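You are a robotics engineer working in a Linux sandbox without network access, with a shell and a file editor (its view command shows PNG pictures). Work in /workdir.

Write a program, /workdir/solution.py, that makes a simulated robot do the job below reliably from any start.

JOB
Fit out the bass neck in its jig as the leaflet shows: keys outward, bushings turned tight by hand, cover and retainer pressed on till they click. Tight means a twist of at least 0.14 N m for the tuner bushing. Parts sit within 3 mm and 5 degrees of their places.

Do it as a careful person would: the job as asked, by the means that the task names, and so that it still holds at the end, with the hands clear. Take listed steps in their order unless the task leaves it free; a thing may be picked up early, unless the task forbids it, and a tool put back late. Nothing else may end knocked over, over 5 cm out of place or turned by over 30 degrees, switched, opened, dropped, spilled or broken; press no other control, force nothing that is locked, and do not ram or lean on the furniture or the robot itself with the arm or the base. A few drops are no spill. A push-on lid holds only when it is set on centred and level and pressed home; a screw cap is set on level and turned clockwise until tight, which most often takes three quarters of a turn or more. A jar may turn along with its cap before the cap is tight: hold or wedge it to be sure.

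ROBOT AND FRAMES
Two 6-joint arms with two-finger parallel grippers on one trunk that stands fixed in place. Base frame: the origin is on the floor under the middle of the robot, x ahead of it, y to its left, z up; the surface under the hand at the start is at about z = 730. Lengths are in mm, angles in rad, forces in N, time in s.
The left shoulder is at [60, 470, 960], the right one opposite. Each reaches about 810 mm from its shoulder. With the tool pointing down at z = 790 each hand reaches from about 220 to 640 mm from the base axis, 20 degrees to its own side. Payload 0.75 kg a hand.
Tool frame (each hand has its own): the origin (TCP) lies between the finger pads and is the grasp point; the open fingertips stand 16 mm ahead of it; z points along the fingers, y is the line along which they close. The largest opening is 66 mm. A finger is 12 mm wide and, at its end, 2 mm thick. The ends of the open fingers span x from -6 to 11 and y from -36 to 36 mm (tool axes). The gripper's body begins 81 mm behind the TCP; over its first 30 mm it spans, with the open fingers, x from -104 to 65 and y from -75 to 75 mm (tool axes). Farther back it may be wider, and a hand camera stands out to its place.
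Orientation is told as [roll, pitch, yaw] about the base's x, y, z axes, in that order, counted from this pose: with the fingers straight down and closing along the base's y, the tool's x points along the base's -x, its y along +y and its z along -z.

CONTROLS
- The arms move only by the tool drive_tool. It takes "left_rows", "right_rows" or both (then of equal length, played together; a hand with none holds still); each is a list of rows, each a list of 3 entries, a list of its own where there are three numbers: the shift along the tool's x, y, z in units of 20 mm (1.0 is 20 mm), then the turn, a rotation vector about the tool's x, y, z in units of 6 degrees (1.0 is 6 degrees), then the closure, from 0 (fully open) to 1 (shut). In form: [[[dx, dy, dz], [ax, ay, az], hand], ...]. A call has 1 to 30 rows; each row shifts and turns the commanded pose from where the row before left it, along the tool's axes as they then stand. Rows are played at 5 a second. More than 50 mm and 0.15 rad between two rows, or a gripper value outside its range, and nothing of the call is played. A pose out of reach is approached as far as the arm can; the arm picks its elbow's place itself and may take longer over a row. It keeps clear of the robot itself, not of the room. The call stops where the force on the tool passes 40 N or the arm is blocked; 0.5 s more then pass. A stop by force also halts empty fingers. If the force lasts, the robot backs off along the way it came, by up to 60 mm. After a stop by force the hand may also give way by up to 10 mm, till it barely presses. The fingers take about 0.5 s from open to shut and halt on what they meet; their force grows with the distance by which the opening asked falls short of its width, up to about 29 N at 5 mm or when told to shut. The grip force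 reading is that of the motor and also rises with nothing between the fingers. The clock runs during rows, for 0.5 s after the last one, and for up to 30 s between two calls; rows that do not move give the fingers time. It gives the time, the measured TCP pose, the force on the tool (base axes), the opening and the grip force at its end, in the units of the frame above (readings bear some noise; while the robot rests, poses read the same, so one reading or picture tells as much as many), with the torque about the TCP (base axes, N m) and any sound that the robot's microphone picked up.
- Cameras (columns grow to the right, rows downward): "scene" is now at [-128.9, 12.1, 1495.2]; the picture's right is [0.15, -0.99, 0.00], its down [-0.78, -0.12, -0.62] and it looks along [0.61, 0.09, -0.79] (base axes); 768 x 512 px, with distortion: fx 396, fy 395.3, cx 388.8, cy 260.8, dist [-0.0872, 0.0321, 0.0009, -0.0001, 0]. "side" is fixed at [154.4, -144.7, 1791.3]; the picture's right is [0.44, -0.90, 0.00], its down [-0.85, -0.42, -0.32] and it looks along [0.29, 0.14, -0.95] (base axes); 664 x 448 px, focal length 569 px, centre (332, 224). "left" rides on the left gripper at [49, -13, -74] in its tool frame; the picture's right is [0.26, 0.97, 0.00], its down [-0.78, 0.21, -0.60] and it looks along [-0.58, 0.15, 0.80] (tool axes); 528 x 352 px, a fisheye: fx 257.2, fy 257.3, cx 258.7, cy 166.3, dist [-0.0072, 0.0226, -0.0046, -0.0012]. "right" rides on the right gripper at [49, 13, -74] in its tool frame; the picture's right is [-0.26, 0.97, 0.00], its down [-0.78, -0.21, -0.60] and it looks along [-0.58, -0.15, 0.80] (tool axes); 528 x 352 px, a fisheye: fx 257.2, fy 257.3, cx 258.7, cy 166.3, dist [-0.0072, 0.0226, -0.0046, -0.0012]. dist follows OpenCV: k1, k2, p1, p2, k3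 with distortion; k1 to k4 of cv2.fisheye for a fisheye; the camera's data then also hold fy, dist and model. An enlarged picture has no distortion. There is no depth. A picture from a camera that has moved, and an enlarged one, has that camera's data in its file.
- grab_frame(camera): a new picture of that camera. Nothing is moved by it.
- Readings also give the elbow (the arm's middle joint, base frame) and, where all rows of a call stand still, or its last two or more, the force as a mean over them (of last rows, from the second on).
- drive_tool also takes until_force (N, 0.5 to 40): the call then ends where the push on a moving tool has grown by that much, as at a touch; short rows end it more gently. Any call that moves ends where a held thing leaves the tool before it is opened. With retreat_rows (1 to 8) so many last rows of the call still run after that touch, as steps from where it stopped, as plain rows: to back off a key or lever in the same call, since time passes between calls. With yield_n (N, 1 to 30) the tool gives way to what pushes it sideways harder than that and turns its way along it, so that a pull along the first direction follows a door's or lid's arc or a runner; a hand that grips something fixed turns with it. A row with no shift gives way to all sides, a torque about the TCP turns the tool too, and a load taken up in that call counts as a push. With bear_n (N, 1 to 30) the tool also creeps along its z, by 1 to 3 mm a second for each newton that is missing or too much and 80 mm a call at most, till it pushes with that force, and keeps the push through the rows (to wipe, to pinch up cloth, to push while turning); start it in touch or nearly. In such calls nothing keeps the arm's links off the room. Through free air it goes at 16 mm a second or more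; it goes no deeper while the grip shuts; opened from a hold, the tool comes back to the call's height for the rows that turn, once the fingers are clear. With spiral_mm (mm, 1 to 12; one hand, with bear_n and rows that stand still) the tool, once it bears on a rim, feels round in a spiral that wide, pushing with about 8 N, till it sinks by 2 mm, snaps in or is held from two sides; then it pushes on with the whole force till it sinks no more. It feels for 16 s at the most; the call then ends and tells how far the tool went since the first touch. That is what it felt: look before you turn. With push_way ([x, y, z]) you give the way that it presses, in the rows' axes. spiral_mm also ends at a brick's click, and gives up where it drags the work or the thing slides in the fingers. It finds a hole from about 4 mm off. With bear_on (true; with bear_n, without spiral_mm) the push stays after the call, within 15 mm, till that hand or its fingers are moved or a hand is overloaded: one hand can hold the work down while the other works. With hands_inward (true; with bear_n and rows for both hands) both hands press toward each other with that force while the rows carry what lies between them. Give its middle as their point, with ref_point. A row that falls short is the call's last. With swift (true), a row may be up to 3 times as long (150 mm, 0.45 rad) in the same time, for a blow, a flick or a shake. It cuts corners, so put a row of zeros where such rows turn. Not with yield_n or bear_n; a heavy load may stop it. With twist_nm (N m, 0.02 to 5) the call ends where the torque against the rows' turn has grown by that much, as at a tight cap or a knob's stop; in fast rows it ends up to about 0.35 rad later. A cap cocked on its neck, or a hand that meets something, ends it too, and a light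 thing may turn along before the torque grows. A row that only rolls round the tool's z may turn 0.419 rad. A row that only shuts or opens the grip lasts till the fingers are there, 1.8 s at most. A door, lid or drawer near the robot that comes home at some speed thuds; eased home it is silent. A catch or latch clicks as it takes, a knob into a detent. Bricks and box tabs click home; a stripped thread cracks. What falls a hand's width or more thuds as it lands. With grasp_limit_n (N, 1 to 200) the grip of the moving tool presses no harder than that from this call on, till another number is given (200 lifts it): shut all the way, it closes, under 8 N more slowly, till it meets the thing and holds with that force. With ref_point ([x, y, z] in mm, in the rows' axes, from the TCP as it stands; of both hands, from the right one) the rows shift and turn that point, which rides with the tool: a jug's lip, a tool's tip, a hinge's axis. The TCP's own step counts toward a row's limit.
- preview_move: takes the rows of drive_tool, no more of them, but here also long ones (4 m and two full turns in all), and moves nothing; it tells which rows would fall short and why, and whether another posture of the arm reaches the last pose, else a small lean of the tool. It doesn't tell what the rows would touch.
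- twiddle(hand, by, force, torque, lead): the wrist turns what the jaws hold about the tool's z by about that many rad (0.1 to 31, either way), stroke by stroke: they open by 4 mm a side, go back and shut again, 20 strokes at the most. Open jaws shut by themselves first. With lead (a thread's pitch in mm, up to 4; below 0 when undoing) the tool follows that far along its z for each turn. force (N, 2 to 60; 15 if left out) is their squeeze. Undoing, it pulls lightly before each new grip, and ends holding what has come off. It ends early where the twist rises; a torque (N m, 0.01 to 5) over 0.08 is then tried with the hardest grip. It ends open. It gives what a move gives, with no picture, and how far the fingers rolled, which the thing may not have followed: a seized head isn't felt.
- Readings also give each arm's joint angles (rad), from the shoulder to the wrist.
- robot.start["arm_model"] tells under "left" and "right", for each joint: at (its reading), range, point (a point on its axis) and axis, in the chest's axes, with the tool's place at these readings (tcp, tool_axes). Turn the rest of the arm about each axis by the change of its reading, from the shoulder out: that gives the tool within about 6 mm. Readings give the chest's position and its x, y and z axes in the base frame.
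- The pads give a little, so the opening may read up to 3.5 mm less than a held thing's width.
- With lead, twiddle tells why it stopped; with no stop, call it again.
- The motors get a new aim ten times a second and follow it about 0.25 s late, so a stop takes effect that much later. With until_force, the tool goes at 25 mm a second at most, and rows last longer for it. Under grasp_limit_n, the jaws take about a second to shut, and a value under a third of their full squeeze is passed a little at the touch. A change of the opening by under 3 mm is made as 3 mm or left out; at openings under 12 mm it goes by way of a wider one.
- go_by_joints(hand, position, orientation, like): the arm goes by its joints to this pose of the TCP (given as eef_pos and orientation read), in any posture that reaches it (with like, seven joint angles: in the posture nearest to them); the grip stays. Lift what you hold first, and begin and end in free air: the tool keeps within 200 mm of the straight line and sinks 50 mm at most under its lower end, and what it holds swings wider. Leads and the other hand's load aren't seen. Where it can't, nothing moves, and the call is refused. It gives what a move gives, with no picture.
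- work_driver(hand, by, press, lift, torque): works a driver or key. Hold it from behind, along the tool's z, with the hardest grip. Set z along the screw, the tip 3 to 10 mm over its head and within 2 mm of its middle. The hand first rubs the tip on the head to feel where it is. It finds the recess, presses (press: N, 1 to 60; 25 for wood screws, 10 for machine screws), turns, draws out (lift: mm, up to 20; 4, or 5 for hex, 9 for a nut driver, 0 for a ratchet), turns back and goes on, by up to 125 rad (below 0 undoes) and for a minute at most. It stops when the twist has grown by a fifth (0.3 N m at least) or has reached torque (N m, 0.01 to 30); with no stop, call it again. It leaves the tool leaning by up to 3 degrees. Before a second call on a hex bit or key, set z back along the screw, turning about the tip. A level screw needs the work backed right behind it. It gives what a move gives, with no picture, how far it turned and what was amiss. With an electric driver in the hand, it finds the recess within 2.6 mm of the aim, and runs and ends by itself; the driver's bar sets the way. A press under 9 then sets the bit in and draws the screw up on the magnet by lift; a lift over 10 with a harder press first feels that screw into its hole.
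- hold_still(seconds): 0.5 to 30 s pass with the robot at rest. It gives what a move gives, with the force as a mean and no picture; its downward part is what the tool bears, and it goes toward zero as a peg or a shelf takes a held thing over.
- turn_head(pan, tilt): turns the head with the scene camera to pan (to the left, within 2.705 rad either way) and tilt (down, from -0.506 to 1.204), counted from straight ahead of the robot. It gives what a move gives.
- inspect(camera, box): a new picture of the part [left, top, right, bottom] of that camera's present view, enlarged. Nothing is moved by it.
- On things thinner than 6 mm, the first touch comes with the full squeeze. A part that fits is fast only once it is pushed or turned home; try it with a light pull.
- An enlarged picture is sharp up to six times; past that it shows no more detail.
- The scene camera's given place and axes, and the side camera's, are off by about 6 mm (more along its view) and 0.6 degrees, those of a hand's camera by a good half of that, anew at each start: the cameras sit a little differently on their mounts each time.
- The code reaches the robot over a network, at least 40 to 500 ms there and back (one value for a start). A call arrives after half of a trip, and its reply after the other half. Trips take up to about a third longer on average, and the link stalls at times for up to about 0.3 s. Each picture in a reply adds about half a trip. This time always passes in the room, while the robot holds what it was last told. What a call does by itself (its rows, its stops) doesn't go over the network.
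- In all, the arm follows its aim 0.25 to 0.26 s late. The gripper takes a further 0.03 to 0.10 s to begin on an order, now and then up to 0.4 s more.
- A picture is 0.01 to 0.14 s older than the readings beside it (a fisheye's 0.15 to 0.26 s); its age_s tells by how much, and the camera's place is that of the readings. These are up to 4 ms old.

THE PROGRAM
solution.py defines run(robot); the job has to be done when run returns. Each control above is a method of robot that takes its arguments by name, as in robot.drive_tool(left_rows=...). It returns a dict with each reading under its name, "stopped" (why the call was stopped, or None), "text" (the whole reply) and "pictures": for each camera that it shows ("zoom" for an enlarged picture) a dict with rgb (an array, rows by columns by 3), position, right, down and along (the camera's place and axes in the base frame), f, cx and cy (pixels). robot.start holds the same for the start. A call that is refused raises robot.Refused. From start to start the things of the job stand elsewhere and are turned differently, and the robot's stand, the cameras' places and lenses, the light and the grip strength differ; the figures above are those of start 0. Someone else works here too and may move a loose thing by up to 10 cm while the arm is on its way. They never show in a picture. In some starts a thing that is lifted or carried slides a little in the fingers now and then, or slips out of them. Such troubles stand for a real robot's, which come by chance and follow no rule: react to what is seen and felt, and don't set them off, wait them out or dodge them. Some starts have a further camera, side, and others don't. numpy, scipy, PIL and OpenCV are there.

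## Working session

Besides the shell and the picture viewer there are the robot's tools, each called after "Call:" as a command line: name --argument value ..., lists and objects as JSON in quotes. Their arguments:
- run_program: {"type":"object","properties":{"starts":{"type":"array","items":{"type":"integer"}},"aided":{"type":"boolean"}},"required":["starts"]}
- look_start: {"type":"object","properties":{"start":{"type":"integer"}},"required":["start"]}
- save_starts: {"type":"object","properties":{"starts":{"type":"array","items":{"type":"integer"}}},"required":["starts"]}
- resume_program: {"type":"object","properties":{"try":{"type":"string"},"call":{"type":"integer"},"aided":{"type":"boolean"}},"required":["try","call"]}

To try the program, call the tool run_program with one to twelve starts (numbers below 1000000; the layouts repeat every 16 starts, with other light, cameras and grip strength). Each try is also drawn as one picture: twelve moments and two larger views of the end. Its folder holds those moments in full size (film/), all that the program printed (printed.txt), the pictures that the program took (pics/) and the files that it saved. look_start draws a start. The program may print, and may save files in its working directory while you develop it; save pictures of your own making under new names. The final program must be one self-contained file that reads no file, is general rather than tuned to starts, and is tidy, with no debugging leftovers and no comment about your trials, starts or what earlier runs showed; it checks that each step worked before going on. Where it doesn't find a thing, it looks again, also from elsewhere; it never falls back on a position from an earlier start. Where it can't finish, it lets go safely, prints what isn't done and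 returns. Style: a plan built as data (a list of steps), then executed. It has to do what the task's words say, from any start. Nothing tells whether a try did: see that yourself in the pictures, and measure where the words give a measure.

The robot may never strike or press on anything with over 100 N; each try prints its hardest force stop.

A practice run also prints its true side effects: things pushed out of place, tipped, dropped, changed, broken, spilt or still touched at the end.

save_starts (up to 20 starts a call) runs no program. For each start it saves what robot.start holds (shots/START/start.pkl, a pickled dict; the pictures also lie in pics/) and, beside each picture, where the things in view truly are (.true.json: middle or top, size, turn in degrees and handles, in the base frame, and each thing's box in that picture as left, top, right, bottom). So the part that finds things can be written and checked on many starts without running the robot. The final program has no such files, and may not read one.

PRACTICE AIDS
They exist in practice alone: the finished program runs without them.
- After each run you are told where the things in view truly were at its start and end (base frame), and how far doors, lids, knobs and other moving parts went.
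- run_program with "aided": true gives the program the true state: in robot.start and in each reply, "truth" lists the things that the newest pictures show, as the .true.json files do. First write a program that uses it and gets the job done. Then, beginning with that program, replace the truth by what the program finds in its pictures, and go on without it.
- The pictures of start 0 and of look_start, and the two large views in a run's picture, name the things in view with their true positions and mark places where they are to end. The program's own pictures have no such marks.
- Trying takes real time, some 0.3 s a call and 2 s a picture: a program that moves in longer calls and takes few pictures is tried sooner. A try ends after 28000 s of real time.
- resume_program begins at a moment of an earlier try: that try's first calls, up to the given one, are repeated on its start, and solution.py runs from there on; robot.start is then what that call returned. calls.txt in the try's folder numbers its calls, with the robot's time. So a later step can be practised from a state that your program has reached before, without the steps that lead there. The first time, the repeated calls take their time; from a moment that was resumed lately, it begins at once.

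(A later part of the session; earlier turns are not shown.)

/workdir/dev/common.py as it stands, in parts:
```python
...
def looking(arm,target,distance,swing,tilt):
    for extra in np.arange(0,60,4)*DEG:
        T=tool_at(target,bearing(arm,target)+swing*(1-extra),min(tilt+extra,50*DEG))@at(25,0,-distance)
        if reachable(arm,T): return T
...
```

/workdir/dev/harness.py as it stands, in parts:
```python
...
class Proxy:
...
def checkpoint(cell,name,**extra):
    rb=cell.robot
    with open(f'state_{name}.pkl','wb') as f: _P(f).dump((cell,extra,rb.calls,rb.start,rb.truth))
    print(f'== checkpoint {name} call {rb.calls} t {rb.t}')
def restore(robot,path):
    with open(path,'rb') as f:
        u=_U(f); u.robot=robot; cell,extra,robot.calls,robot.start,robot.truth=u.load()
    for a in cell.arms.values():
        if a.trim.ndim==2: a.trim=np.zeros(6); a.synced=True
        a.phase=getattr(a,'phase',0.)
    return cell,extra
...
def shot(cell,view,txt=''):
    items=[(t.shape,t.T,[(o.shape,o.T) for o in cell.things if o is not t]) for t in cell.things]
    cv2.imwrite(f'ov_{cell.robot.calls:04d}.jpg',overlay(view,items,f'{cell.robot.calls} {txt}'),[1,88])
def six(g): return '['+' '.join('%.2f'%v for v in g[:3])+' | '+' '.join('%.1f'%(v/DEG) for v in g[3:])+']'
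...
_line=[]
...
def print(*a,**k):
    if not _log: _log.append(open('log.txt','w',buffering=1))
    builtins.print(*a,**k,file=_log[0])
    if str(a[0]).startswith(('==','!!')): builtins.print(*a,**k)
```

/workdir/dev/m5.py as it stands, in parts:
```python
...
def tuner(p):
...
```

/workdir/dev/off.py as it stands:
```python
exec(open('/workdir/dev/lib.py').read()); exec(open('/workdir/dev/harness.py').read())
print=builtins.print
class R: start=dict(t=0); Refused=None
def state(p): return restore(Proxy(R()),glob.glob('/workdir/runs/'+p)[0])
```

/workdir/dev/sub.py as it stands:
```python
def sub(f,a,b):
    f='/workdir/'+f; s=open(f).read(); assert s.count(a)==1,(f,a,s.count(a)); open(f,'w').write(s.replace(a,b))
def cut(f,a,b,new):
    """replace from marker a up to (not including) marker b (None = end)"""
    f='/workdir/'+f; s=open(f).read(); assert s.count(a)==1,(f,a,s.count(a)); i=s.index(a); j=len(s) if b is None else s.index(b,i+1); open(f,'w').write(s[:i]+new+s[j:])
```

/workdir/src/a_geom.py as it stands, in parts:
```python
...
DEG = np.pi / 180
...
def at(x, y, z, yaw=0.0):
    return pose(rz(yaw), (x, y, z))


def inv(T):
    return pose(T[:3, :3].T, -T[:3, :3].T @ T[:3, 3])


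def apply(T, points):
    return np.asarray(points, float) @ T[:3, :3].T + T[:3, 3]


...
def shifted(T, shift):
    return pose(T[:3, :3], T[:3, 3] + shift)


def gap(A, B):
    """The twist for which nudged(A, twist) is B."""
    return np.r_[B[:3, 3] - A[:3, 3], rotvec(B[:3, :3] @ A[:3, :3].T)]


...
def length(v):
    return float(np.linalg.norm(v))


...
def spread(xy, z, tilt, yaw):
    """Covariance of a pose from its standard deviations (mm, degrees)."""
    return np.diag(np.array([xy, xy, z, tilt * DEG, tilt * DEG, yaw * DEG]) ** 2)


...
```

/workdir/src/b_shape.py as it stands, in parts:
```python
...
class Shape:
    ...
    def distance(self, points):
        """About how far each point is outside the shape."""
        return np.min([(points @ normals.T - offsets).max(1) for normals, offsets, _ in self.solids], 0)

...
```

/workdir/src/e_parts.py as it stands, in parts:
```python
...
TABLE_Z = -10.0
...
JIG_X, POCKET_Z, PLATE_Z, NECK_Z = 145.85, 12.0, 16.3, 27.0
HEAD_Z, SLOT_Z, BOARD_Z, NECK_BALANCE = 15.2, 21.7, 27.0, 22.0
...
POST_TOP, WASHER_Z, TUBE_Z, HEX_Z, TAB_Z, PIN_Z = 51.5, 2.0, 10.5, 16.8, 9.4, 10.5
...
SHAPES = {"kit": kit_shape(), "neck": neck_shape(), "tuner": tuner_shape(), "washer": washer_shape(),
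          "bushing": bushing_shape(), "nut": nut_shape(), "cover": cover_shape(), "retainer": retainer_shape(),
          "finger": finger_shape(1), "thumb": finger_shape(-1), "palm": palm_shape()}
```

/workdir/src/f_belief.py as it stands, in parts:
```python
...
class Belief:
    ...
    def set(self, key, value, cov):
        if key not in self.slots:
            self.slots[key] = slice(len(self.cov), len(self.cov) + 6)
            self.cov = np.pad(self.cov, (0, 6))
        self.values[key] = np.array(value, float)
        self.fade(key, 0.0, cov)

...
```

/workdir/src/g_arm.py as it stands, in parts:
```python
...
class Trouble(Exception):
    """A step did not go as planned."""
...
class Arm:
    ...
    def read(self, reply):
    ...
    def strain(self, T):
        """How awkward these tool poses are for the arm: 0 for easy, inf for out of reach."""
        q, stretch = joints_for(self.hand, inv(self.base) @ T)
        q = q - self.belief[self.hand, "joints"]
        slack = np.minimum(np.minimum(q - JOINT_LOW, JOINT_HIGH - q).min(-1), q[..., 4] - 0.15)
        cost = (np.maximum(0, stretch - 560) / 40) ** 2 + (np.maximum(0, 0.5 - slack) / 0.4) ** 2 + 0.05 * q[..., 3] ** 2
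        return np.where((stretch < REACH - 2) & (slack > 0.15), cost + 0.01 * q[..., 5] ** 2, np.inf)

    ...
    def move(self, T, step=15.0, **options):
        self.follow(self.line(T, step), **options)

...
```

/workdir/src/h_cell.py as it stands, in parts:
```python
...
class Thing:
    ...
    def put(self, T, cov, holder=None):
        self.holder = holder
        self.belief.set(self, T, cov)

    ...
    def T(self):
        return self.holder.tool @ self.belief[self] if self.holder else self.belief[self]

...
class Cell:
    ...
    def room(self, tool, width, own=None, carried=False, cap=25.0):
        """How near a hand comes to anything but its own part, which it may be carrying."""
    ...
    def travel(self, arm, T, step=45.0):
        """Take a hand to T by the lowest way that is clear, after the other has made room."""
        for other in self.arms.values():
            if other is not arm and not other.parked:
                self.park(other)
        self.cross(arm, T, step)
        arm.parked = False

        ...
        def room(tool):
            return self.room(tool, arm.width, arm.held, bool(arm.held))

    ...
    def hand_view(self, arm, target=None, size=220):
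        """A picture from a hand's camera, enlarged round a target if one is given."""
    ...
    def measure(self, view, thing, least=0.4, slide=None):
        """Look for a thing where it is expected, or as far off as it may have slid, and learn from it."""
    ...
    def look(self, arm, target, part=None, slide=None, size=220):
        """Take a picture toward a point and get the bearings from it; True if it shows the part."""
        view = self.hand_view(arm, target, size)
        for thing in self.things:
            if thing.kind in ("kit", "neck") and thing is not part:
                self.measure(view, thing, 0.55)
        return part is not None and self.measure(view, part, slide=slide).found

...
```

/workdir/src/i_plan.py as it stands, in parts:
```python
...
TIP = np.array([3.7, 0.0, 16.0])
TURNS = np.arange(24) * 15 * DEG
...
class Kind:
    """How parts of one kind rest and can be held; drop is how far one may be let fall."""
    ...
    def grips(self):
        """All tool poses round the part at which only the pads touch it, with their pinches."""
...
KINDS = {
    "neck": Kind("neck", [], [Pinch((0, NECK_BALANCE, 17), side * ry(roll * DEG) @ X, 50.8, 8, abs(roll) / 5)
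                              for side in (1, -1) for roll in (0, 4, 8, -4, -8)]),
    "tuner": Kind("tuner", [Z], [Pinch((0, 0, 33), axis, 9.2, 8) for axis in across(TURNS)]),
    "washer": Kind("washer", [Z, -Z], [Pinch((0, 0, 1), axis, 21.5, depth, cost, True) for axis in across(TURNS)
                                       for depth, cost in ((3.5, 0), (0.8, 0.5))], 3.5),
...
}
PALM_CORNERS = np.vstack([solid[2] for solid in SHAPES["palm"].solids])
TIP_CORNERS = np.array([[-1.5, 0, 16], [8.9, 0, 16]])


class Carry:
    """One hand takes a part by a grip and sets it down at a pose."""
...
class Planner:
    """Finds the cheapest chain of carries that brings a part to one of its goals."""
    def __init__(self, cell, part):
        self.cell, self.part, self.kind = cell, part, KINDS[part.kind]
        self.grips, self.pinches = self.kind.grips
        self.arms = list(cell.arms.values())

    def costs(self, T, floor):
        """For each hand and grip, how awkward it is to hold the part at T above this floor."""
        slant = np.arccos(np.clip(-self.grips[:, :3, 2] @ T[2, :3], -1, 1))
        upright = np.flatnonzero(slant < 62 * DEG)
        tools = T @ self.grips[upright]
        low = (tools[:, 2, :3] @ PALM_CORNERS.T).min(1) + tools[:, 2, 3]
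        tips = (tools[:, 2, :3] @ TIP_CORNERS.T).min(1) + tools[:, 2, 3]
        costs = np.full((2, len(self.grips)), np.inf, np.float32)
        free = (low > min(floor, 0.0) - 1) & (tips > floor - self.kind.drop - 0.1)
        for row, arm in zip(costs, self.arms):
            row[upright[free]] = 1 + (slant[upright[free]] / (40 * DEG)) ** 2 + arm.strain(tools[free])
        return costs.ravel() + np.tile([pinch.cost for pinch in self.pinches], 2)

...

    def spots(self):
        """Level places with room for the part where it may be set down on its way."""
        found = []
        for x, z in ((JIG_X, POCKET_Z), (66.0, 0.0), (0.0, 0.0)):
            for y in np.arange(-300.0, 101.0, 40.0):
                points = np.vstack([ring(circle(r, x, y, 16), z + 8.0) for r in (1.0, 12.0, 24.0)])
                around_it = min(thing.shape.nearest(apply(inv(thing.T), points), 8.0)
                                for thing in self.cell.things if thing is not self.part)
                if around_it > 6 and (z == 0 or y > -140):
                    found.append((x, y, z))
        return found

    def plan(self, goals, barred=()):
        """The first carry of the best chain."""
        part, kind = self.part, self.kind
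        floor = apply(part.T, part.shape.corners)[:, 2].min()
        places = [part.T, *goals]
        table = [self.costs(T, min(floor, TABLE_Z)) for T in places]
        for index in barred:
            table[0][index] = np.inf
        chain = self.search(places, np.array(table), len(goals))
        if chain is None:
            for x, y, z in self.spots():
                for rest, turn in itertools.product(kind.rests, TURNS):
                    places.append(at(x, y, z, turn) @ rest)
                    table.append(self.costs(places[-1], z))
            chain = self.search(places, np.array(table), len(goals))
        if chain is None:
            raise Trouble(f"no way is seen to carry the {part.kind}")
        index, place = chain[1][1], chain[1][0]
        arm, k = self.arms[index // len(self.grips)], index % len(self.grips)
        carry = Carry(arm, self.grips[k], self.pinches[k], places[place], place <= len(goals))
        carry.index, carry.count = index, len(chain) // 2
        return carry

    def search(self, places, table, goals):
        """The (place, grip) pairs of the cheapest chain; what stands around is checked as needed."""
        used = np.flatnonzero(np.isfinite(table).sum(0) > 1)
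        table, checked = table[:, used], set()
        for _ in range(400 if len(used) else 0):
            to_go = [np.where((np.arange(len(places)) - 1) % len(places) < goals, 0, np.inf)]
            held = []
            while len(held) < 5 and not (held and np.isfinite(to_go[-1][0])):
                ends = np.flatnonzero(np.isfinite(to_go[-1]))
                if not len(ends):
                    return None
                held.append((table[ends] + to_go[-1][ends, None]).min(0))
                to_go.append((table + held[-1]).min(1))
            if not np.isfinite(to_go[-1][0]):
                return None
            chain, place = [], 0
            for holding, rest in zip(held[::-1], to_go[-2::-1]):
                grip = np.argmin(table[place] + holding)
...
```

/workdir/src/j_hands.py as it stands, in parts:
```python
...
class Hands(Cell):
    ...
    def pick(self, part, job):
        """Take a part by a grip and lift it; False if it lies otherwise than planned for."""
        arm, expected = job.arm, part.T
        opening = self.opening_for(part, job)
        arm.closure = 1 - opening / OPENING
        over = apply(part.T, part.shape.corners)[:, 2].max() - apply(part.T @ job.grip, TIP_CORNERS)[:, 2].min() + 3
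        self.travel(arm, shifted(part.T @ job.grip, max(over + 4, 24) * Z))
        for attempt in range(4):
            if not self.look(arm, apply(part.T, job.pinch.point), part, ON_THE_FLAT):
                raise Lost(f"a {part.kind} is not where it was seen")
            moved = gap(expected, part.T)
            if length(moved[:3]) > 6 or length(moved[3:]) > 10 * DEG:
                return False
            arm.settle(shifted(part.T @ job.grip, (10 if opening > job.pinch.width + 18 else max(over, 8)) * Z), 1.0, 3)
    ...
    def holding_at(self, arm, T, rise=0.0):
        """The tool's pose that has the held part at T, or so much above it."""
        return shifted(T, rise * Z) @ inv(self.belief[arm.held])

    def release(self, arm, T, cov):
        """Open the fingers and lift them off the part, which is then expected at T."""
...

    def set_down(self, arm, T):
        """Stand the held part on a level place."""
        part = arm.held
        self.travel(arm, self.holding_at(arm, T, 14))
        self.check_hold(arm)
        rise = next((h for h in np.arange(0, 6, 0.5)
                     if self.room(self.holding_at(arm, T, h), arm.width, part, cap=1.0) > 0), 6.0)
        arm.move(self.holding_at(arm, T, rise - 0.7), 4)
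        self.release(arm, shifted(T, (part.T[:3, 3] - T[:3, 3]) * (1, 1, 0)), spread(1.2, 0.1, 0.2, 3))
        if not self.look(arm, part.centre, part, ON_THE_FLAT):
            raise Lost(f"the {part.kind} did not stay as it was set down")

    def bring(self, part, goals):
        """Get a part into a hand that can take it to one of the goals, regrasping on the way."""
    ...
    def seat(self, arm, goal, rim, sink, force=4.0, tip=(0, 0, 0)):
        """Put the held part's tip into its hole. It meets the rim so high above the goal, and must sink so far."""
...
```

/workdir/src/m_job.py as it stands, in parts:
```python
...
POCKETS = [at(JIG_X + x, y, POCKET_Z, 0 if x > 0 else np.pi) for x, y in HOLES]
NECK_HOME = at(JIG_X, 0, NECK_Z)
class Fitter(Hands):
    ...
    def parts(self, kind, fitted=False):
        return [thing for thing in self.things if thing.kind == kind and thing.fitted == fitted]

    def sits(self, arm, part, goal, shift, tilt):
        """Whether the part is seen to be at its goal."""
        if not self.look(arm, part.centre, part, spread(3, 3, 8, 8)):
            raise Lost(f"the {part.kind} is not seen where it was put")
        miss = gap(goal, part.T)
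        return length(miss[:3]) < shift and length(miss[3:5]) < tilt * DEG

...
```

View /tmp/a.png

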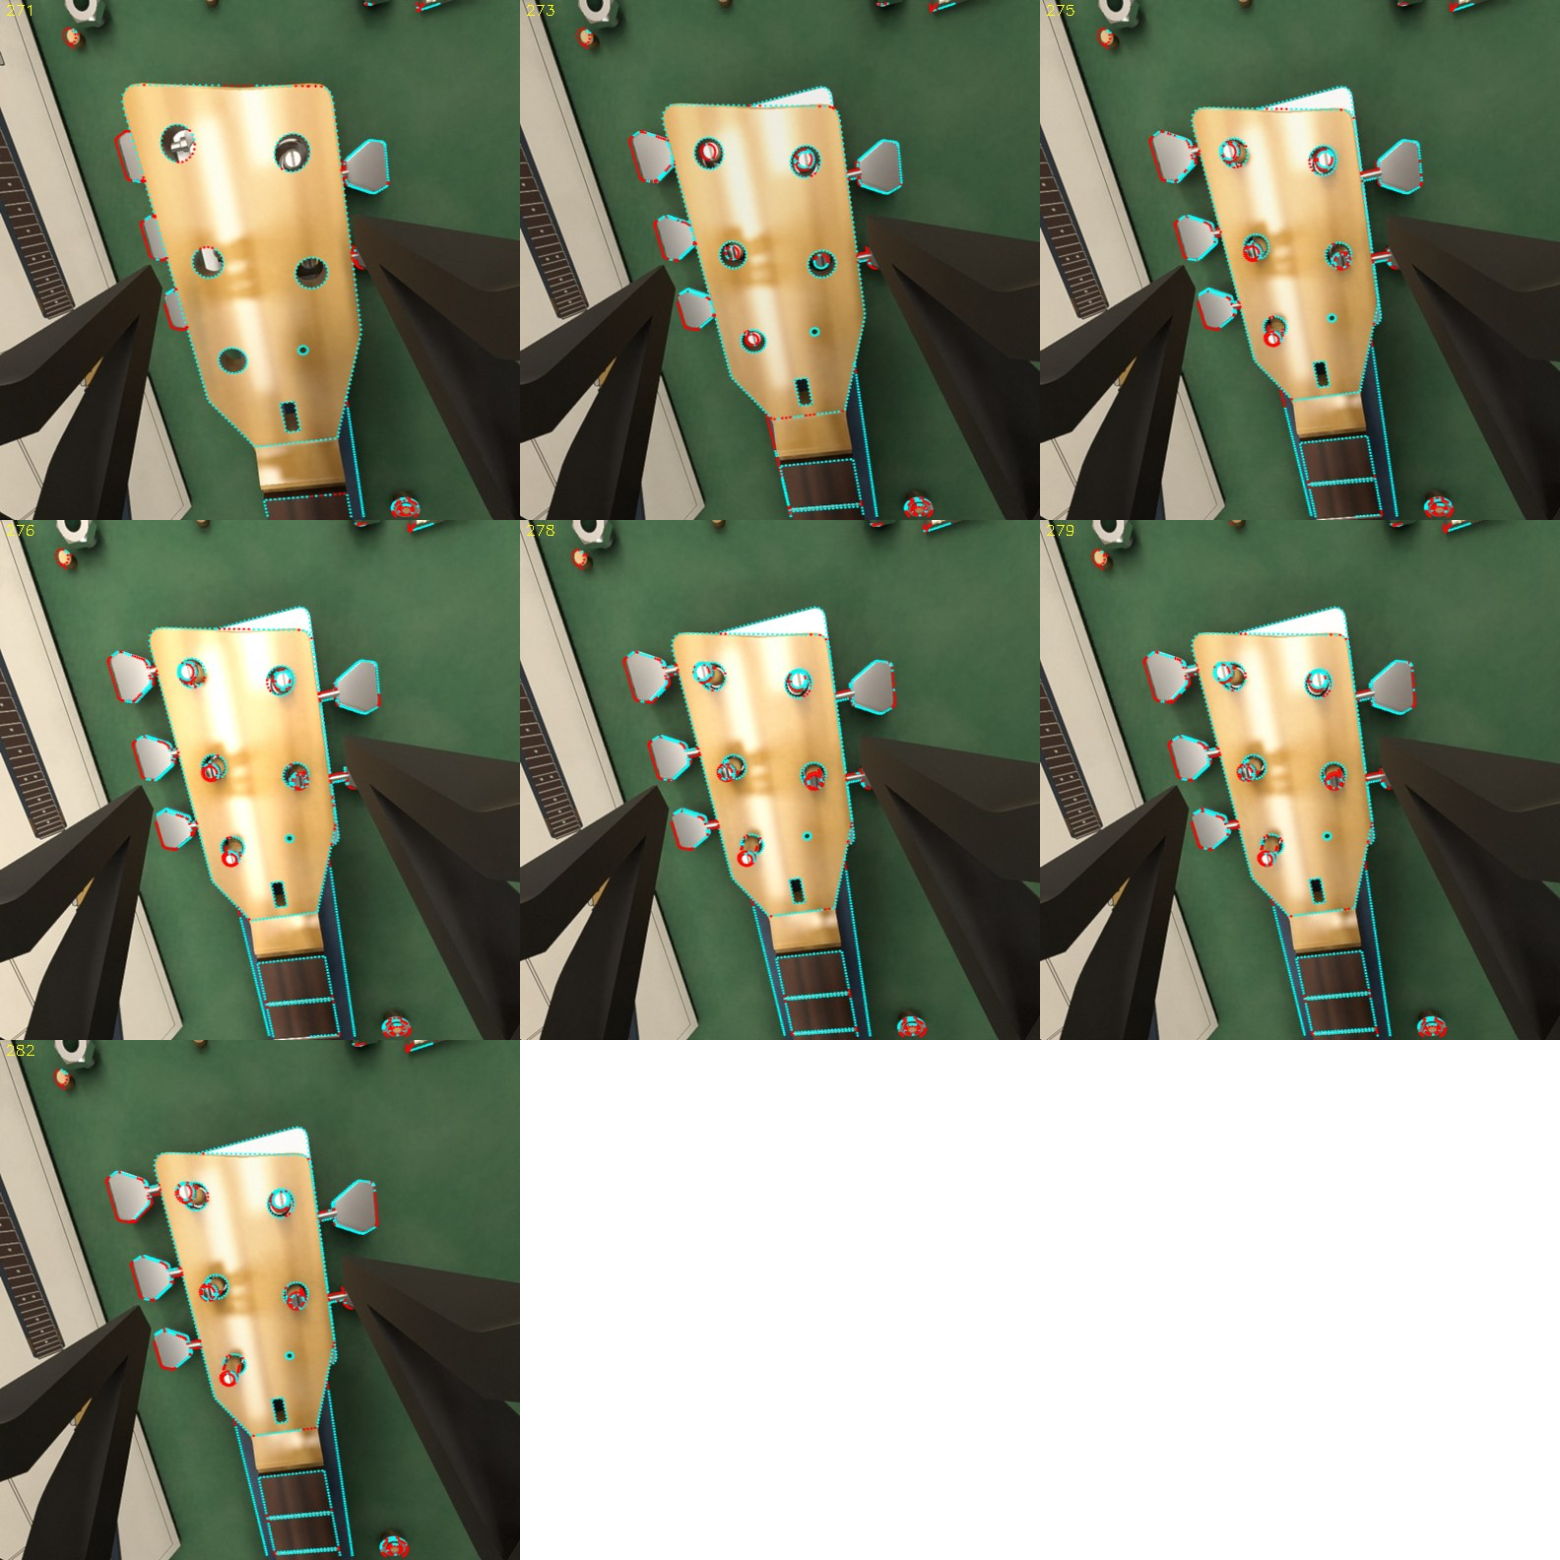

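```bash
cd /workdir && cat > dev/e9.py <<'E'
def run(robot):
    cell,_=restore(Proxy(robot),'/workdir/runs/026_start5/state_neck.pkl')
    neck=cell.parts('neck',True)[0]; neck.put(NECK_HOME,spread(.7,2,.3,.1))
    for t in cell.parts('tuner',True):
        g=min(POCKETS,key=lambda P:length(P[:3,3]-t.T[:3,3])); t.put(g,spread(.5,2,.3,1.5))
    views=[]
    def lk(a,target,size):
        v=cell.hand_view(a,target,size)
        _line.clear()
        for t in [cell.kit,neck]+cell.parts('tuner',True): cell.measure(v,t,.5)
        print(cell.robot.calls,*_line); shot(cell,v); del cell._view
        print('   neck',six(gap(NECK_HOME,neck.T)),'tuner z',[round(t.T[2,3],1) for t in cell.parts('tuner',True)])
        h=v.arm.hand; del v.arm; v.image=None; views.append((h,v))
    a=cell.arms['right']; a.closure=0
    for target,d,s,t in (((JIG_X,-260,42),90,0,0),((JIG_X,-260,42),80,60,30),((JIG_X,-260,42),80,-60,30),((JIG_X,-260,42),90,0,50),((JIG_X,-260,42),90,100,40),((JIG_X,-260,42),90,-100,40),((JIG_X,-150,42),70,0,20),((JIG_X,-150,42),70,-70,30),((JIG_X,-150,42),70,60,45)):
        target=np.array(target,float); cell.travel(a,looking(a,target,d,s*DEG,t*DEG)); lk(a,target,260); lk(a,target,130)
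    a=cell.arms['left']; a.closure=0
    for target,d,s,t in (((JIG_X,280,42),90,0,0),((JIG_X,280,42),80,60,30),((JIG_X,280,42),80,-60,30),((JIG_X,50,42),80,-40,30)):
        target=np.array(target,float); cell.travel(a,looking(a,target,d,s*DEG,t*DEG)); lk(a,target,260)
    print('== neck',six(gap(NECK_HOME,neck.T)),'tuners',[six(gap(min(POCKETS,key=lambda P:length(P[:3,3]-t.T[:3,3])),t.T)) for t in cell.parts('tuner',True)])
    checkpoint(cell,'views',views=views)
    print('==',[(t['name'],t['centre'],t['foot_top_z']) for t in cell.robot.truth])
E
dev/mk dev/common.py dev/e9.py
```

```text
(no output)
```

Call:
resume_program --try "026_start5" --call 282 --aided true

```text
start 5: the program crashed; ended at 674 s after 11 calls; force stops 0; side effects: none; picture: runs/027_start5/film.png
truly, at the start (base frame, mm): bass neck middle [344.0, 45.0, 753.0], turned -90.0 degrees; bass tuner middle [626.0, 381.0, 766.0], turned 45.0 degrees; tuner washer middle [416.0, 275.0, 749.0], turned -90.0 degrees; bass tuner middle [590.0, 278.0, 766.0], turned -90.0 degrees; tuner washer middle [416.0, 219.0, 749.0], turned -90.0 degrees; bass tuner middle [590.0, 216.0, 766.0], turned -90.0 degrees; tuner washer middle [416.0, 163.0, 749.0], turned -90.0 degrees; bass tuner middle [590.0, 154.0, 766.0], turned -90.0 degrees; tuner washer middle [416.0, 107.0, 749.0], turned -90.0 degrees; bass tuner middle [590.0, 92.0, 766.0], turned -90.0 degrees; tuner washer middle [416.0, 51.0, 749.0], turned -90.0 degrees; bone nut middle [358.0, -315.0, 744.0], turned 92.0 degrees; tuner bushing middle [405.0, -327.0, 748.0], turned -4.0 degrees; tuner bushing middle [453.0, -403.0, 748.0], turned -90.0 degrees; tuner bushing middle [504.0, -376.0, 748.0], turned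 120.0 degrees; tuner bushing middle [541.0, -403.0, 748.0], turned -90.0 degrees
truly, at the end (base frame, mm): bass neck middle [489.0, 46.0, 780.0], turned -90.0 degrees; bass tuner middle [446.0, -186.0, 778.0], turned 90.0 degrees; tuner washer middle [416.0, 275.0, 749.0], turned -90.0 degrees; bass tuner middle [446.0, -238.0, 778.0], turned 90.0 degrees; tuner washer middle [416.0, 219.0, 749.0], turned -90.0 degrees; bass tuner middle [535.0, -162.0, 778.0], turned -90.0 degrees; tuner washer middle [416.0, 163.0, 749.0], turned -90.0 degrees; bass tuner middle [535.0, -214.0, 778.0], turned -90.0 degrees; tuner washer middle [416.0, 107.0, 749.0], turned -90.0 degrees; bass tuner middle [535.0, -266.0, 778.0], turned -91.0 degrees; tuner washer middle [416.0, 51.0, 749.0], turned -90.0 degrees; bone nut middle [358.0, -315.0, 744.0], turned 92.0 degrees; tuner bushing middle [405.0, -327.0, 748.0], turned -4.0 degrees; tuner bushing middle [453.0, -403.0, 748.0], turned -90.0 degrees; tuner bushing middle [504.0, -376.0, 748.0], turned 120.0 degrees; tuner bushing middle [541.0, -403.0, 748.0], turned -90.0 degrees
Traceback (most recent call last):
  File "solution.py", line 1540, in run
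    target=np.array(target,float); cell.travel(a,looking(a,target,d,s*DEG,t*DEG)); lk(a,target,260); lk(a,target,130)
                                   ~~~~~~~~~~~^^^^^^^^^^^^^^^^^^^^^^^^^^^^^^^^^^^
  File "solution.py", line 909, in travel
    self.cross(arm, T, step)
    ~~~~~~~~~~^^^^^^^^^^^^^^
  File "solution.py", line 922, in cross
    least = [room(end) - 1.0 for end in ends]
             ~~~~^^^^^
  File "solution.py", line 919, in room
    return self.room(tool, arm.width, arm.held, bool(arm.held))
           ~~~~~~~~~^^^^^^^^^^^^^^^^^^^^^^^^^^^^^^^^^^^^^^^^^^^
  File "solution.py", line 901, in room
    cap = room_between(shape, tool @ place, thing.shape, T, cap)
                              ~~~~~^~~~~~~
ValueError: matmul: Input operand 0 does not have enough dimensions (has 0, gufunc core with signature (n?,k),(k,m?)->(n?,m?) requires 1)
```

```bash
cd /workdir && python - <<'E'
s=open('dev/e9.py').read()
s=s.replace("target=np.array(target,float); cell.travel(a,looking(a,target,d,s*DEG,t*DEG)); lk(a,target,260); lk(a,target,130)","target=np.array(target,float); T=looking(a,target,d,s*DEG,t*DEG)\n        if T is not None: cell.travel(a,T); lk(a,target,260); lk(a,target,130)")
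s=s.replace("target=np.array(target,float); cell.travel(a,looking(a,target,d,s*DEG,t*DEG)); lk(a,target,260)\n","target=np.array(target,float); T=looking(a,target,d,s*DEG,t*DEG)\n        if T is not None: cell.travel(a,T); lk(a,target,260)\n")
s=s.replace("""    print('==',[(t['name'],t['centre'],t['foot_top_z']) for t in cell.robot.truth])\n""","""    print([(t['name'],t['centre'],t['foot_top_z']) for t in cell.robot.truth])\n""")
open('dev/e9.py','w').write(s)
E
dev/mk dev/common.py dev/e9.py
```

```text
(no output)
```

Call:
resume_program --try "026_start5" --call 282 --aided true

```text
start 5: the program ran to its end; ended at 741 s after 37 calls; force stops 0; side effects: none; picture: runs/028_start5/film.png
truly, at the start (base frame, mm): bass neck middle [344.0, 45.0, 753.0], turned -90.0 degrees; bass tuner middle [626.0, 381.0, 766.0], turned 45.0 degrees; tuner washer middle [416.0, 275.0, 749.0], turned -90.0 degrees; bass tuner middle [590.0, 278.0, 766.0], turned -90.0 degrees; tuner washer middle [416.0, 219.0, 749.0], turned -90.0 degrees; bass tuner middle [590.0, 216.0, 766.0], turned -90.0 degrees; tuner washer middle [416.0, 163.0, 749.0], turned -90.0 degrees; bass tuner middle [590.0, 154.0, 766.0], turned -90.0 degrees; tuner washer middle [416.0, 107.0, 749.0], turned -90.0 degrees; bass tuner middle [590.0, 92.0, 766.0], turned -90.0 degrees; tuner washer middle [416.0, 51.0, 749.0], turned -90.0 degrees; bone nut middle [358.0, -315.0, 744.0], turned 92.0 degrees; tuner bushing middle [405.0, -327.0, 748.0], turned -4.0 degrees; tuner bushing middle [453.0, -403.0, 748.0], turned -90.0 degrees; tuner bushing middle [504.0, -376.0, 748.0], turned 120.0 degrees; tuner bushing middle [541.0, -403.0, 748.0], turned -90.0 degrees
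truly, at the end (base frame, mm): bass neck middle [489.0, 46.0, 780.0], turned -90.0 degrees; bass tuner middle [446.0, -186.0, 778.0], turned 90.0 degrees; tuner washer middle [416.0, 275.0, 749.0], turned -90.0 degrees; bass tuner middle [446.0, -238.0, 778.0], turned 90.0 degrees; tuner washer middle [416.0, 219.0, 749.0], turned -90.0 degrees; bass tuner middle [535.0, -162.0, 778.0], turned -90.0 degrees; tuner washer middle [416.0, 163.0, 749.0], turned -90.0 degrees; bass tuner middle [535.0, -214.0, 778.0], turned -90.0 degrees; tuner washer middle [416.0, 107.0, 749.0], turned -90.0 degrees; bass tuner middle [535.0, -266.0, 778.0], turned -91.0 degrees; tuner washer middle [416.0, 51.0, 749.0], turned -90.0 degrees; bone nut middle [358.0, -315.0, 744.0], turned 92.0 degrees; tuner bushing middle [405.0, -327.0, 748.0], turned -4.0 degrees; tuner bushing middle [453.0, -403.0, 748.0], turned -90.0 degrees; tuner bushing middle [504.0, -376.0, 748.0], turned 120.0 degrees; tuner bushing middle [541.0, -403.0, 748.0], turned -90.0 degrees
== neck [-1.24 0.61 -0.10 | -0.0 0.1 0.2] tuners ['[-0.05 0.15 0.12 | 0.0 -0.2 0.4]', '[0.28 0.41 0.11 | 0.0 -0.2 0.4]', '[-0.49 0.11 -0.07 | -0.2 0.3 -0.2]', '[-0.28 0.13 0.09 | -0.1 0.2 -0.7]', '[-0.25 0.28 0.18 | -0.0 0.0 -0.7]']
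== checkpoint views call 319 t 740.3
```

```bash
cd /workdir && cat runs/028_start5/log.txt | cut -c1-230
```

```text
286 kit:0.96/547 neck:0.75/1188 d[-0.45 0.52 0.36 | -0.1 0.5 -0.0] tuner:0.69/395 d[-0.50 -0.09 -1.48 | -0.6 0.6 0.1] tuner:0.69/412 d[-0.29 0.05 -1.04 | -0.2 0.6 0.1] tuner:0.66/236 tuner:0.67/246 tuner:0.57/172
   neck [-0.46 0.49 0.56 | -0.0 0.5 -0.0] tuner z [np.float64(10.5), np.float64(11.0), np.float64(12.2), np.float64(12.4), np.float64(12.2)]
287 kit:0.89/182 neck:0.90/1678 tuner:0.69/388 d[0.13 0.39 1.31 | 0.7 -0.3 0.7] tuner:0.75/305 d[0.01 -0.03 0.87 | -0.1 -0.1 0.0] tuner:0.70/260 tuner:0.75/531 tuner:0.63/90!
   neck [-0.85 0.52 -0.01 | -0.1 0.3 0.1] tuner z [np.float64(11.8), np.float64(11.9), np.float64(12.2), np.float64(12.3), np.float64(12.0)]
289 kit:0.78/713 neck:0.61/1955 tuner:0.60/190 tuner:0.63/388 tuner:0.53/210 tuner:0.63/285 tuner:0.70/363
   neck [-1.10 0.60 0.03 | -0.0 0.1 0.2] tuner z [np.float64(12.1), np.float64(12.2), np.float64(12.1), np.float64(12.1), np.float64(12.4)]
290 neck:0.82/2410 tuner:0.58/282 tuner:0.55/367 tuner:0.61/333 tuner:0.58/267 tuner:0.65/379
   neck [-1.16 0.66 0.12 | -0.0 0.0 0.2] tuner z [np.float64(12.3), np.float64(12.2), np.float64(12.0), np.float64(12.2), np.float64(12.4)]
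292 kit:0.84/606 neck:0.90/1355 tuner:0.67/549 tuner:0.67/413 tuner:0.68/52! tuner:0.62/153 tuner:0.61/138
   neck [-1.11 0.67 0.13 | 0.0 -0.0 0.2] tuner z [np.float64(12.2), np.float64(12.2), np.float64(12.0), np.float64(12.2), np.float64(12.3)]
293 kit:0.87/317 neck:0.87/1473 tuner:0.60/354 tuner:0.58/324 tuner:0.00/0! tuner:0.71/364 tuner:0.64/327
   neck [-1.23 0.69 0.10 | 0.0 0.0 0.2] tuner z [np.float64(12.2), np.float64(12.1), np.float64(12.0), np.float64(12.2), np.float64(12.3)]
295 kit:0.83/759 neck:0.74/1086 tuner:0.45/121! tuner:0.46/177! tuner:0.61/287 tuner:0.63/379 tuner:0.65/581
   neck [-1.17 0.68 -0.17 | -0.0 0.1 0.2] tuner z [np.float64(12.1), np.float64(12.0), np.float64(11.8), np.float64(12.0), np.float64(12.1)]
296 kit:0.81/271 neck:0.79/1922 tuner:0.58/290 tuner:0.51/287 tuner:0.68/215 tuner:0.55/355 tuner:0.56/368
   neck [-1.17 0.72 -0.24 | -0.0 0.1 0.2] tuner z [np.float64(12.0), np.float64(12.0), np.float64(11.8), np.float64(11.9), np.float64(12.1)]
299 kit:0.91/386 neck:0.89/1344 tuner:0.69/403 tuner:0.65/276 tuner:0.67/286 tuner:0.53/161 tuner:0.61/154
   neck [-1.25 0.68 -0.07 | -0.0 0.1 0.2] tuner z [np.float64(12.1), np.float64(12.0), np.float64(11.9), np.float64(12.0), np.float64(12.1)]
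300 neck:0.86/1484 tuner:0.61/328 tuner:0.56/243 tuner:0.45/108! tuner:0.57/293 tuner:0.73/369
   neck [-1.32 0.67 -0.03 | 0.0 0.1 0.2] tuner z [np.float64(12.1), np.float64(12.1), np.float64(11.9), np.float64(12.0), np.float64(12.1)]
302 kit:0.94/420 neck:0.84/1091 tuner:0.69/258 tuner:0.00/0! tuner:0.75/87! tuner:0.00/0! tuner:0.00/0!
   neck [-1.29 0.66 -0.07 | -0.0 0.1 0.2] tuner z [np.float64(12.1), np.float64(12.1), np.float64(11.9), np.float64(12.0), np.float64(12.1)]
303 neck:0.76/1273 tuner:0.00/0! tuner:0.00/0! tuner:0.00/0! tuner:0.00/0! tuner:0.00/0!
   neck [-1.22 0.67 -0.05 | 0.0 0.1 0.2] tuner z [np.float64(12.1), np.float64(12.1), np.float64(11.9), np.float64(12.0), np.float64(12.1)]
305 kit:0.84/390 neck:0.80/908 tuner:0.68/139 tuner:0.00/0! tuner:0.54/128 tuner:0.57/105! tuner:0.00/0!
   neck [-1.23 0.65 -0.00 | 0.0 0.1 0.2] tuner z [np.float64(12.1), np.float64(12.1), np.float64(11.9), np.float64(12.0), np.float64(12.1)]
306 kit:0.76/127 neck:0.77/1382 tuner:0.00/0! tuner:0.00/0! tuner:0.60/314 tuner:0.85/91! tuner:0.00/0!
   neck [-1.28 0.64 0.08 | 0.0 0.1 0.2] tuner z [np.float64(12.1), np.float64(12.1), np.float64(11.9), np.float64(12.1), np.float64(12.2)]
308 kit:0.51/176 neck:0.60/2052 tuner:0.61/306 tuner:0.00/0! tuner:0.62/314 tuner:0.59/328 tuner:0.00/0!
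   neck [-1.25 0.64 0.05 | 0.0 0.1 0.2] tuner z [np.float64(12.1), np.float64(12.1), np.float64(11.9), np.float64(12.1), np.float64(12.2)]
309 kit:0.67/424 neck:0.53/2940 tuner:0.00/0! tuner:0.00/0! tuner:0.55/409 tuner:0.60/393 tuner:0.00/0!
   neck [-1.27 0.63 -0.09 | -0.0 0.1 0.2] tuner z [np.float64(12.1), np.float64(12.1), np.float64(11.9), np.float64(12.1), np.float64(12.2)]
313 kit:0.83/708 neck:0.89/1169 tuner:0.00/0! tuner:0.00/0! tuner:0.00/0! tuner:0.00/0! tuner:0.00/0!
   neck [-1.29 0.62 -0.08 | -0.0 0.1 0.2] tuner z [np.float64(12.1), np.float64(12.1), np.float64(11.9), np.float64(12.1), np.float64(12.2)]
315 kit:0.75/572 neck:0.90/1332 tuner:0.00/0! tuner:0.00/0! tuner:0.00/0! tuner:0.00/0! tuner:0.00/0!
   neck [-1.26 0.61 -0.11 | -0.0 0.1 0.2] tuner z [np.float64(12.1), np.float64(12.1), np.float64(11.9), np.float64(12.1), np.float64(12.2)]
317 kit:0.77/729 neck:0.76/2020 tuner:0.51/90! tuner:0.60/74! tuner:0.43/77! tuner:0.46/62! tuner:0.39/52!
   neck [-1.25 0.62 -0.10 | -0.0 0.1 0.2] tuner z [np.float64(12.1), np.float64(12.1), np.float64(11.9), np.float64(12.1), np.float64(12.2)]
319 kit:0.73/367 neck:0.84/1559 tuner:0.50/118! tuner:0.59/109! tuner:0.55/115! tuner:0.53/84! tuner:0.54/76!
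   neck [-1.24 0.61 -0.10 | -0.0 0.1 0.2] tuner z [np.float64(12.1), np.float64(12.1), np.float64(11.9), np.float64(12.1), np.float64(12.2)]
== neck [-1.24 0.61 -0.10 | -0.0 0.1 0.2] tuners ['[-0.05 0.15 0.12 | 0.0 -0.2 0.4]', '[0.28 0.41 0.11 | 0.0 -0.2 0.4]', '[-0.49 0.11 -0.07 | -0.2 0.3 -0.2]', '[-0.28 0.13 0.09 | -0.1 0.2 -0.7]', '[-0.25 0.28 0.18 | -0.0 0.0 -0.7]
== checkpoint views call 319 t 740.3
[('bass neck', [489.0, 46.0, 780.0], [767.0, 794.0]), ('bass tuner', [446.0, -186.0, 778.0], [752.0, 804.0]), ('tuner washer', [416.0, 275.0, 749.0], [748.0, 750.0]), ('bass tuner', [446.0, -238.0, 778.0], [752.0, 804.0]), ('tuner
```

```bash
cd /workdir
python - <<'E'
exec(open('/workdir/dev/sub.py').read())
sub('src/h_cell.py','''            if thing.kind in ("kit", "neck") and thing is not part:
''','''            near = thing.kind == "tuner" and thing.fitted and length((thing.T[:3, 3] - target)[:2]) < 20
            if (near or thing.kind in ("kit", "neck")) and thing is not part:
''')
sub('src/i_plan.py','''Kind("washer", [Z, -Z], [''','''Kind("washer", [Z], [''')
s=open('/workdir/src/m_job.py').read()
s+='''
    def posts(self, kind, height, turns):
        """The poses at this height on the posts that have no part of this kind yet."""
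        taken = [part.T[:2, 3] for part in self.parts(kind, True)]
        return [at(*tuner.T[:2, 3], height, turn) for tuner in self.parts("tuner", True) for turn in turns
                if all(length(tuner.T[:2, 3] - p) > 20 for p in taken)]

    def fit_washer(self, part):
        arm, goal = self.bring(part, self.posts("washer", NECK_Z + HEAD_Z, TURNS))
        self.seat(arm, goal, POCKET_Z + POST_TOP - NECK_Z - HEAD_Z, 3.5, 2.0)
        self.lower(arm, goal)
        self.release(arm, goal, spread(1.0, 0.5, 1, 1))
        return self.sits(arm, part, goal, 2.5, 4)
'''
open('/workdir/src/m_job.py','w').write(s)
sub('src/j_hands.py','''        rise = next((h for h in np.arange(0, 6, 0.5)
                     if self.room(self.holding_at(arm, T, h), arm.width, part, cap=1.0) > 0), 6.0)
        arm.move(self.holding_at(arm, T, rise - 0.7), 4)
''','''        self.lower(arm, T)
''')
sub('src/j_hands.py','''    def set_down(self, arm, T):
''','''    def lower(self, arm, T):
        """Let the held part down to T, or as near as the fingertips allow."""
        rise = next((h for h in np.arange(0, 6, 0.5)
                     if self.room(self.holding_at(arm, T, h), arm.width, arm.held, cap=1.0) > 0), 6.0)
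        arm.move(self.holding_at(arm, T, rise - 0.7), 4)

    def set_down(self, arm, T):
''')
E
cat > dev/e10.py <<'E'
def run(robot):
    cell,_=restore(Proxy(robot),'/workdir/runs/028_start5/state_views.pkl')
    for k,w in enumerate(cell.parts('washer')[::-1]):
        try:
            w.fitted=cell.fit_washer(w); print('==',k,w.fitted,w.T[:3,3],cell.robot.t)
        except Trouble as e:
            print('!!',k,e); break
        print([t['centre'] for t in cell.robot.truth if 'washer' in t['name']])
        if k==1: break
    checkpoint(cell,'washers')
E
dev/mk dev/common.py dev/e10.py; python - <<'E'
exec(open('/workdir/dev/off.py').read())
cell,_=state('028_start5/state_views.pkl')
for w in cell.parts('washer')[::-1]:
    Planner(cell,w).plan(cell.posts("washer", NECK_Z + HEAD_Z, TURNS))
print(len(KINDS['washer'].grips[0]))
E
```

```text
[319] t=0 plan washer right n=1 from [72.  6.  8.] to [ 169. -252.   42.] tilt 20 20 w=21.5 d=3.5 cpu 7.0
[319] t=0 plan washer right n=1 from [72. 62.  8.] to [ 168. -200.   42.] tilt 35 35 w=21.5 d=3.5 cpu 2.1Traceback (most recent call last):
  File "<stdin>", line 4, in <module>
  File "<string>", line 64, in g
  File "/workdir/src/i_plan.py", line 140, in plan
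    raise Trouble(f"no way is seen to carry the {part.kind}")
Trouble: no way is seen to carry the washer
```

```bash
cd /workdir && python - <<'E'
exec(open('/workdir/dev/sub.py').read())
cut('src/i_plan.py','''    def costs(self, T, floor):''','''    def spots(self):''','''    def heights(self, points, floor):
        """How far points are above a level floor, or with none given, from whatever stands there."""
        if floor is not None:
            return points[..., 2] - floor
        near = [thing for thing in self.cell.things if thing is not self.part
                and length(thing.centre - points.mean((0, 1))) < thing.shape.radius + 50]
        return np.min([thing.shape.distance(apply(inv(thing.T), points.reshape(-1, 3))) for thing in near],
                      0).reshape(points.shape[:2])

    def costs(self, T, floor=None):
        """For each hand and grip, how awkward it is to take the part at T, and to leave it there."""
        slant = np.arccos(np.clip(-self.grips[:, :3, 2] @ T[2, :3], -1, 1))
        low = (T[2] @ self.grips @ PALM_CORNERS.T).min(1)
        upright = np.flatnonzero((slant < 62 * DEG) & (low > TABLE_Z))
        costs = np.full((2, 2, len(self.grips)), np.inf, np.float32)
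        if len(upright):
            tools, tips = T @ self.grips[upright], apply(T, self.tips[upright])
            plain = [1 + (slant[upright] / (40 * DEG)) ** 2 + arm.strain(tools) + self.extra[upright] for arm in self.arms]
            for table, rise in zip(costs, (0.0, self.kind.drop)):
                table[:, upright] = np.where(self.heights(tips + rise * Z, floor).min(1) > -0.3, plain, np.inf)
        return costs.reshape(2, -1)

    def crowding(self, T, index, drop):
        """The cost of what stands near a grip on the part at T."""
        index %= len(self.grips)
        tool, width = T @ self.grips[index], self.pinches[index].width
        if min(self.cell.room(shifted(tool, drop * Z), opening, self.part, cap=1.0) for opening in (width, width + 6)) < -0.4:
            return np.inf
        room = self.cell.room(shifted(tool, 8 * Z), width + 10, self.part, cap=7.0)
        return np.inf if room < 1 else (1 - room / 7) ** 2 * 2

''')
cut('src/i_plan.py','''    def plan(self, goals, barred=()):''',None,'''    def plan(self, goals, barred=()):
        """The first carry of the best chain."""
        part, kind = self.part, self.kind
        places = [part.T, *goals]
        table = [self.costs(T) for T in places]
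        for index in barred:
            table[0][0, index] = np.inf
        chain = self.search(places, np.array(table), len(goals), 1)
        if chain is None:
            for x, y, z in self.spots():
                for rest, turn in itertools.product(kind.rests, TURNS):
                    places.append(at(x, y, z, turn) @ rest)
                    table.append(self.costs(places[-1], z))
            chain = self.search(places, np.array(table), len(goals), 5)
        if chain is None:
            raise Trouble(f"no way is seen to carry the {part.kind}")
        place, index = chain[1]
        arm, k = self.arms[index // len(self.grips)], index % len(self.grips)
        carry = Carry(arm, self.grips[k], self.pinches[k], places[place], place <= len(goals))
        carry.index, carry.count = index, len(chain) // 2
        return carry

    def search(self, places, table, goals, most):
        """The (place, grip) pairs of the cheapest chain of carries; what stands around is checked as needed."""
        used = np.flatnonzero(np.isfinite(table).any(0).all(0))
        (take, leave), checked = table[:, :, used].transpose(1, 0, 2), set()
        for _ in range(400 if len(used) else 0):
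            to_go = [np.where((np.arange(len(places)) - 1) % len(places) < goals, 0, np.inf)]
            held = []
            while not (held and np.isfinite(to_go[-1][0])):
                ends = np.flatnonzero(np.isfinite(to_go[-1]))
                if len(held) == most or not len(ends):
                    return None
                held.append((leave[ends] + to_go[-1][ends, None]).min(0))
                useful = np.flatnonzero(np.isfinite(held[-1]))
                to_go.append((take[:, useful] + held[-1][useful]).min(1, initial=np.inf))
            chain, place = [], 0
            for holding, rest in zip(held[::-1], to_go[-2::-1]):
                grip = np.argmin(take[place] + holding)
                chain += [(place, grip), (np.argmin(leave[:, grip] + rest), grip)]
                place = chain[-1][0]
            fresh = {(k % 2, *pair) for k, pair in enumerate(chain)} - checked
            if not fresh:
                return [(place, used[grip]) for place, grip in chain]
            for leaving, place, grip in fresh:
                (take, leave)[leaving][place, grip] += self.crowding(places[place], used[grip], self.kind.drop * leaving)
            checked |= fresh
        return None
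''')
sub('src/i_plan.py','''        self.arms = list(cell.arms.values())
''','''        self.arms = list(cell.arms.values())
        self.extra = np.array([pinch.cost for pinch in self.pinches])
        self.tips = np.array([apply(G, tip_corners(pinch.width)) for G, pinch in zip(self.grips, self.pinches)])
''')
sub('src/i_plan.py','''PALM_CORNERS = np.vstack([solid[2] for solid in SHAPES["palm"].solids])
TIP_CORNERS = np.array([[-1.5, 0, 16], [8.9, 0, 16]])
''','''PALM_CORNERS = np.vstack([np.c_[corners, np.ones(8)] for _, _, corners in SHAPES["palm"].solids])


def tip_corners(width):
    return np.array([[x, y, TIP[2]] for x in (-1.5, 8.9) for y in (-width / 2, width / 2)])
''')
sub('src/j_hands.py','apply(part.T @ job.grip, TIP_CORNERS)','apply(part.T @ job.grip, tip_corners(0))')
E
python - <<'E'
exec(open('/workdir/dev/off.py').read())
cell,_=state('028_start5/state_views.pkl')
for w in cell.parts('washer')[::-1]:
    Planner(cell,w).plan(cell.posts("washer", NECK_Z + HEAD_Z, TURNS))
print(len(KINDS['washer'].grips[0]))
E
```

```text
[319] t=0 plan washer right n=1 from [72.  6.  8.] to [ 169. -252.   42.] tilt 20 20 w=21.5 d=3.5 cpu 13.2
[319] t=0 plan washer right n=1 from [72. 62.  8.] to [ 168. -200.   42.] tilt 35 35 w=21.5 d=3.5 cpu 8.6Traceback (most recent call last):
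  File "<stdin>", line 4, in <module>
  File "<string>", line 64, in g
  File "/workdir/src/i_plan.py", line 153, in plan
    raise Trouble(f"no way is seen to carry the {part.kind}")
Trouble: no way is seen to carry the washer
```

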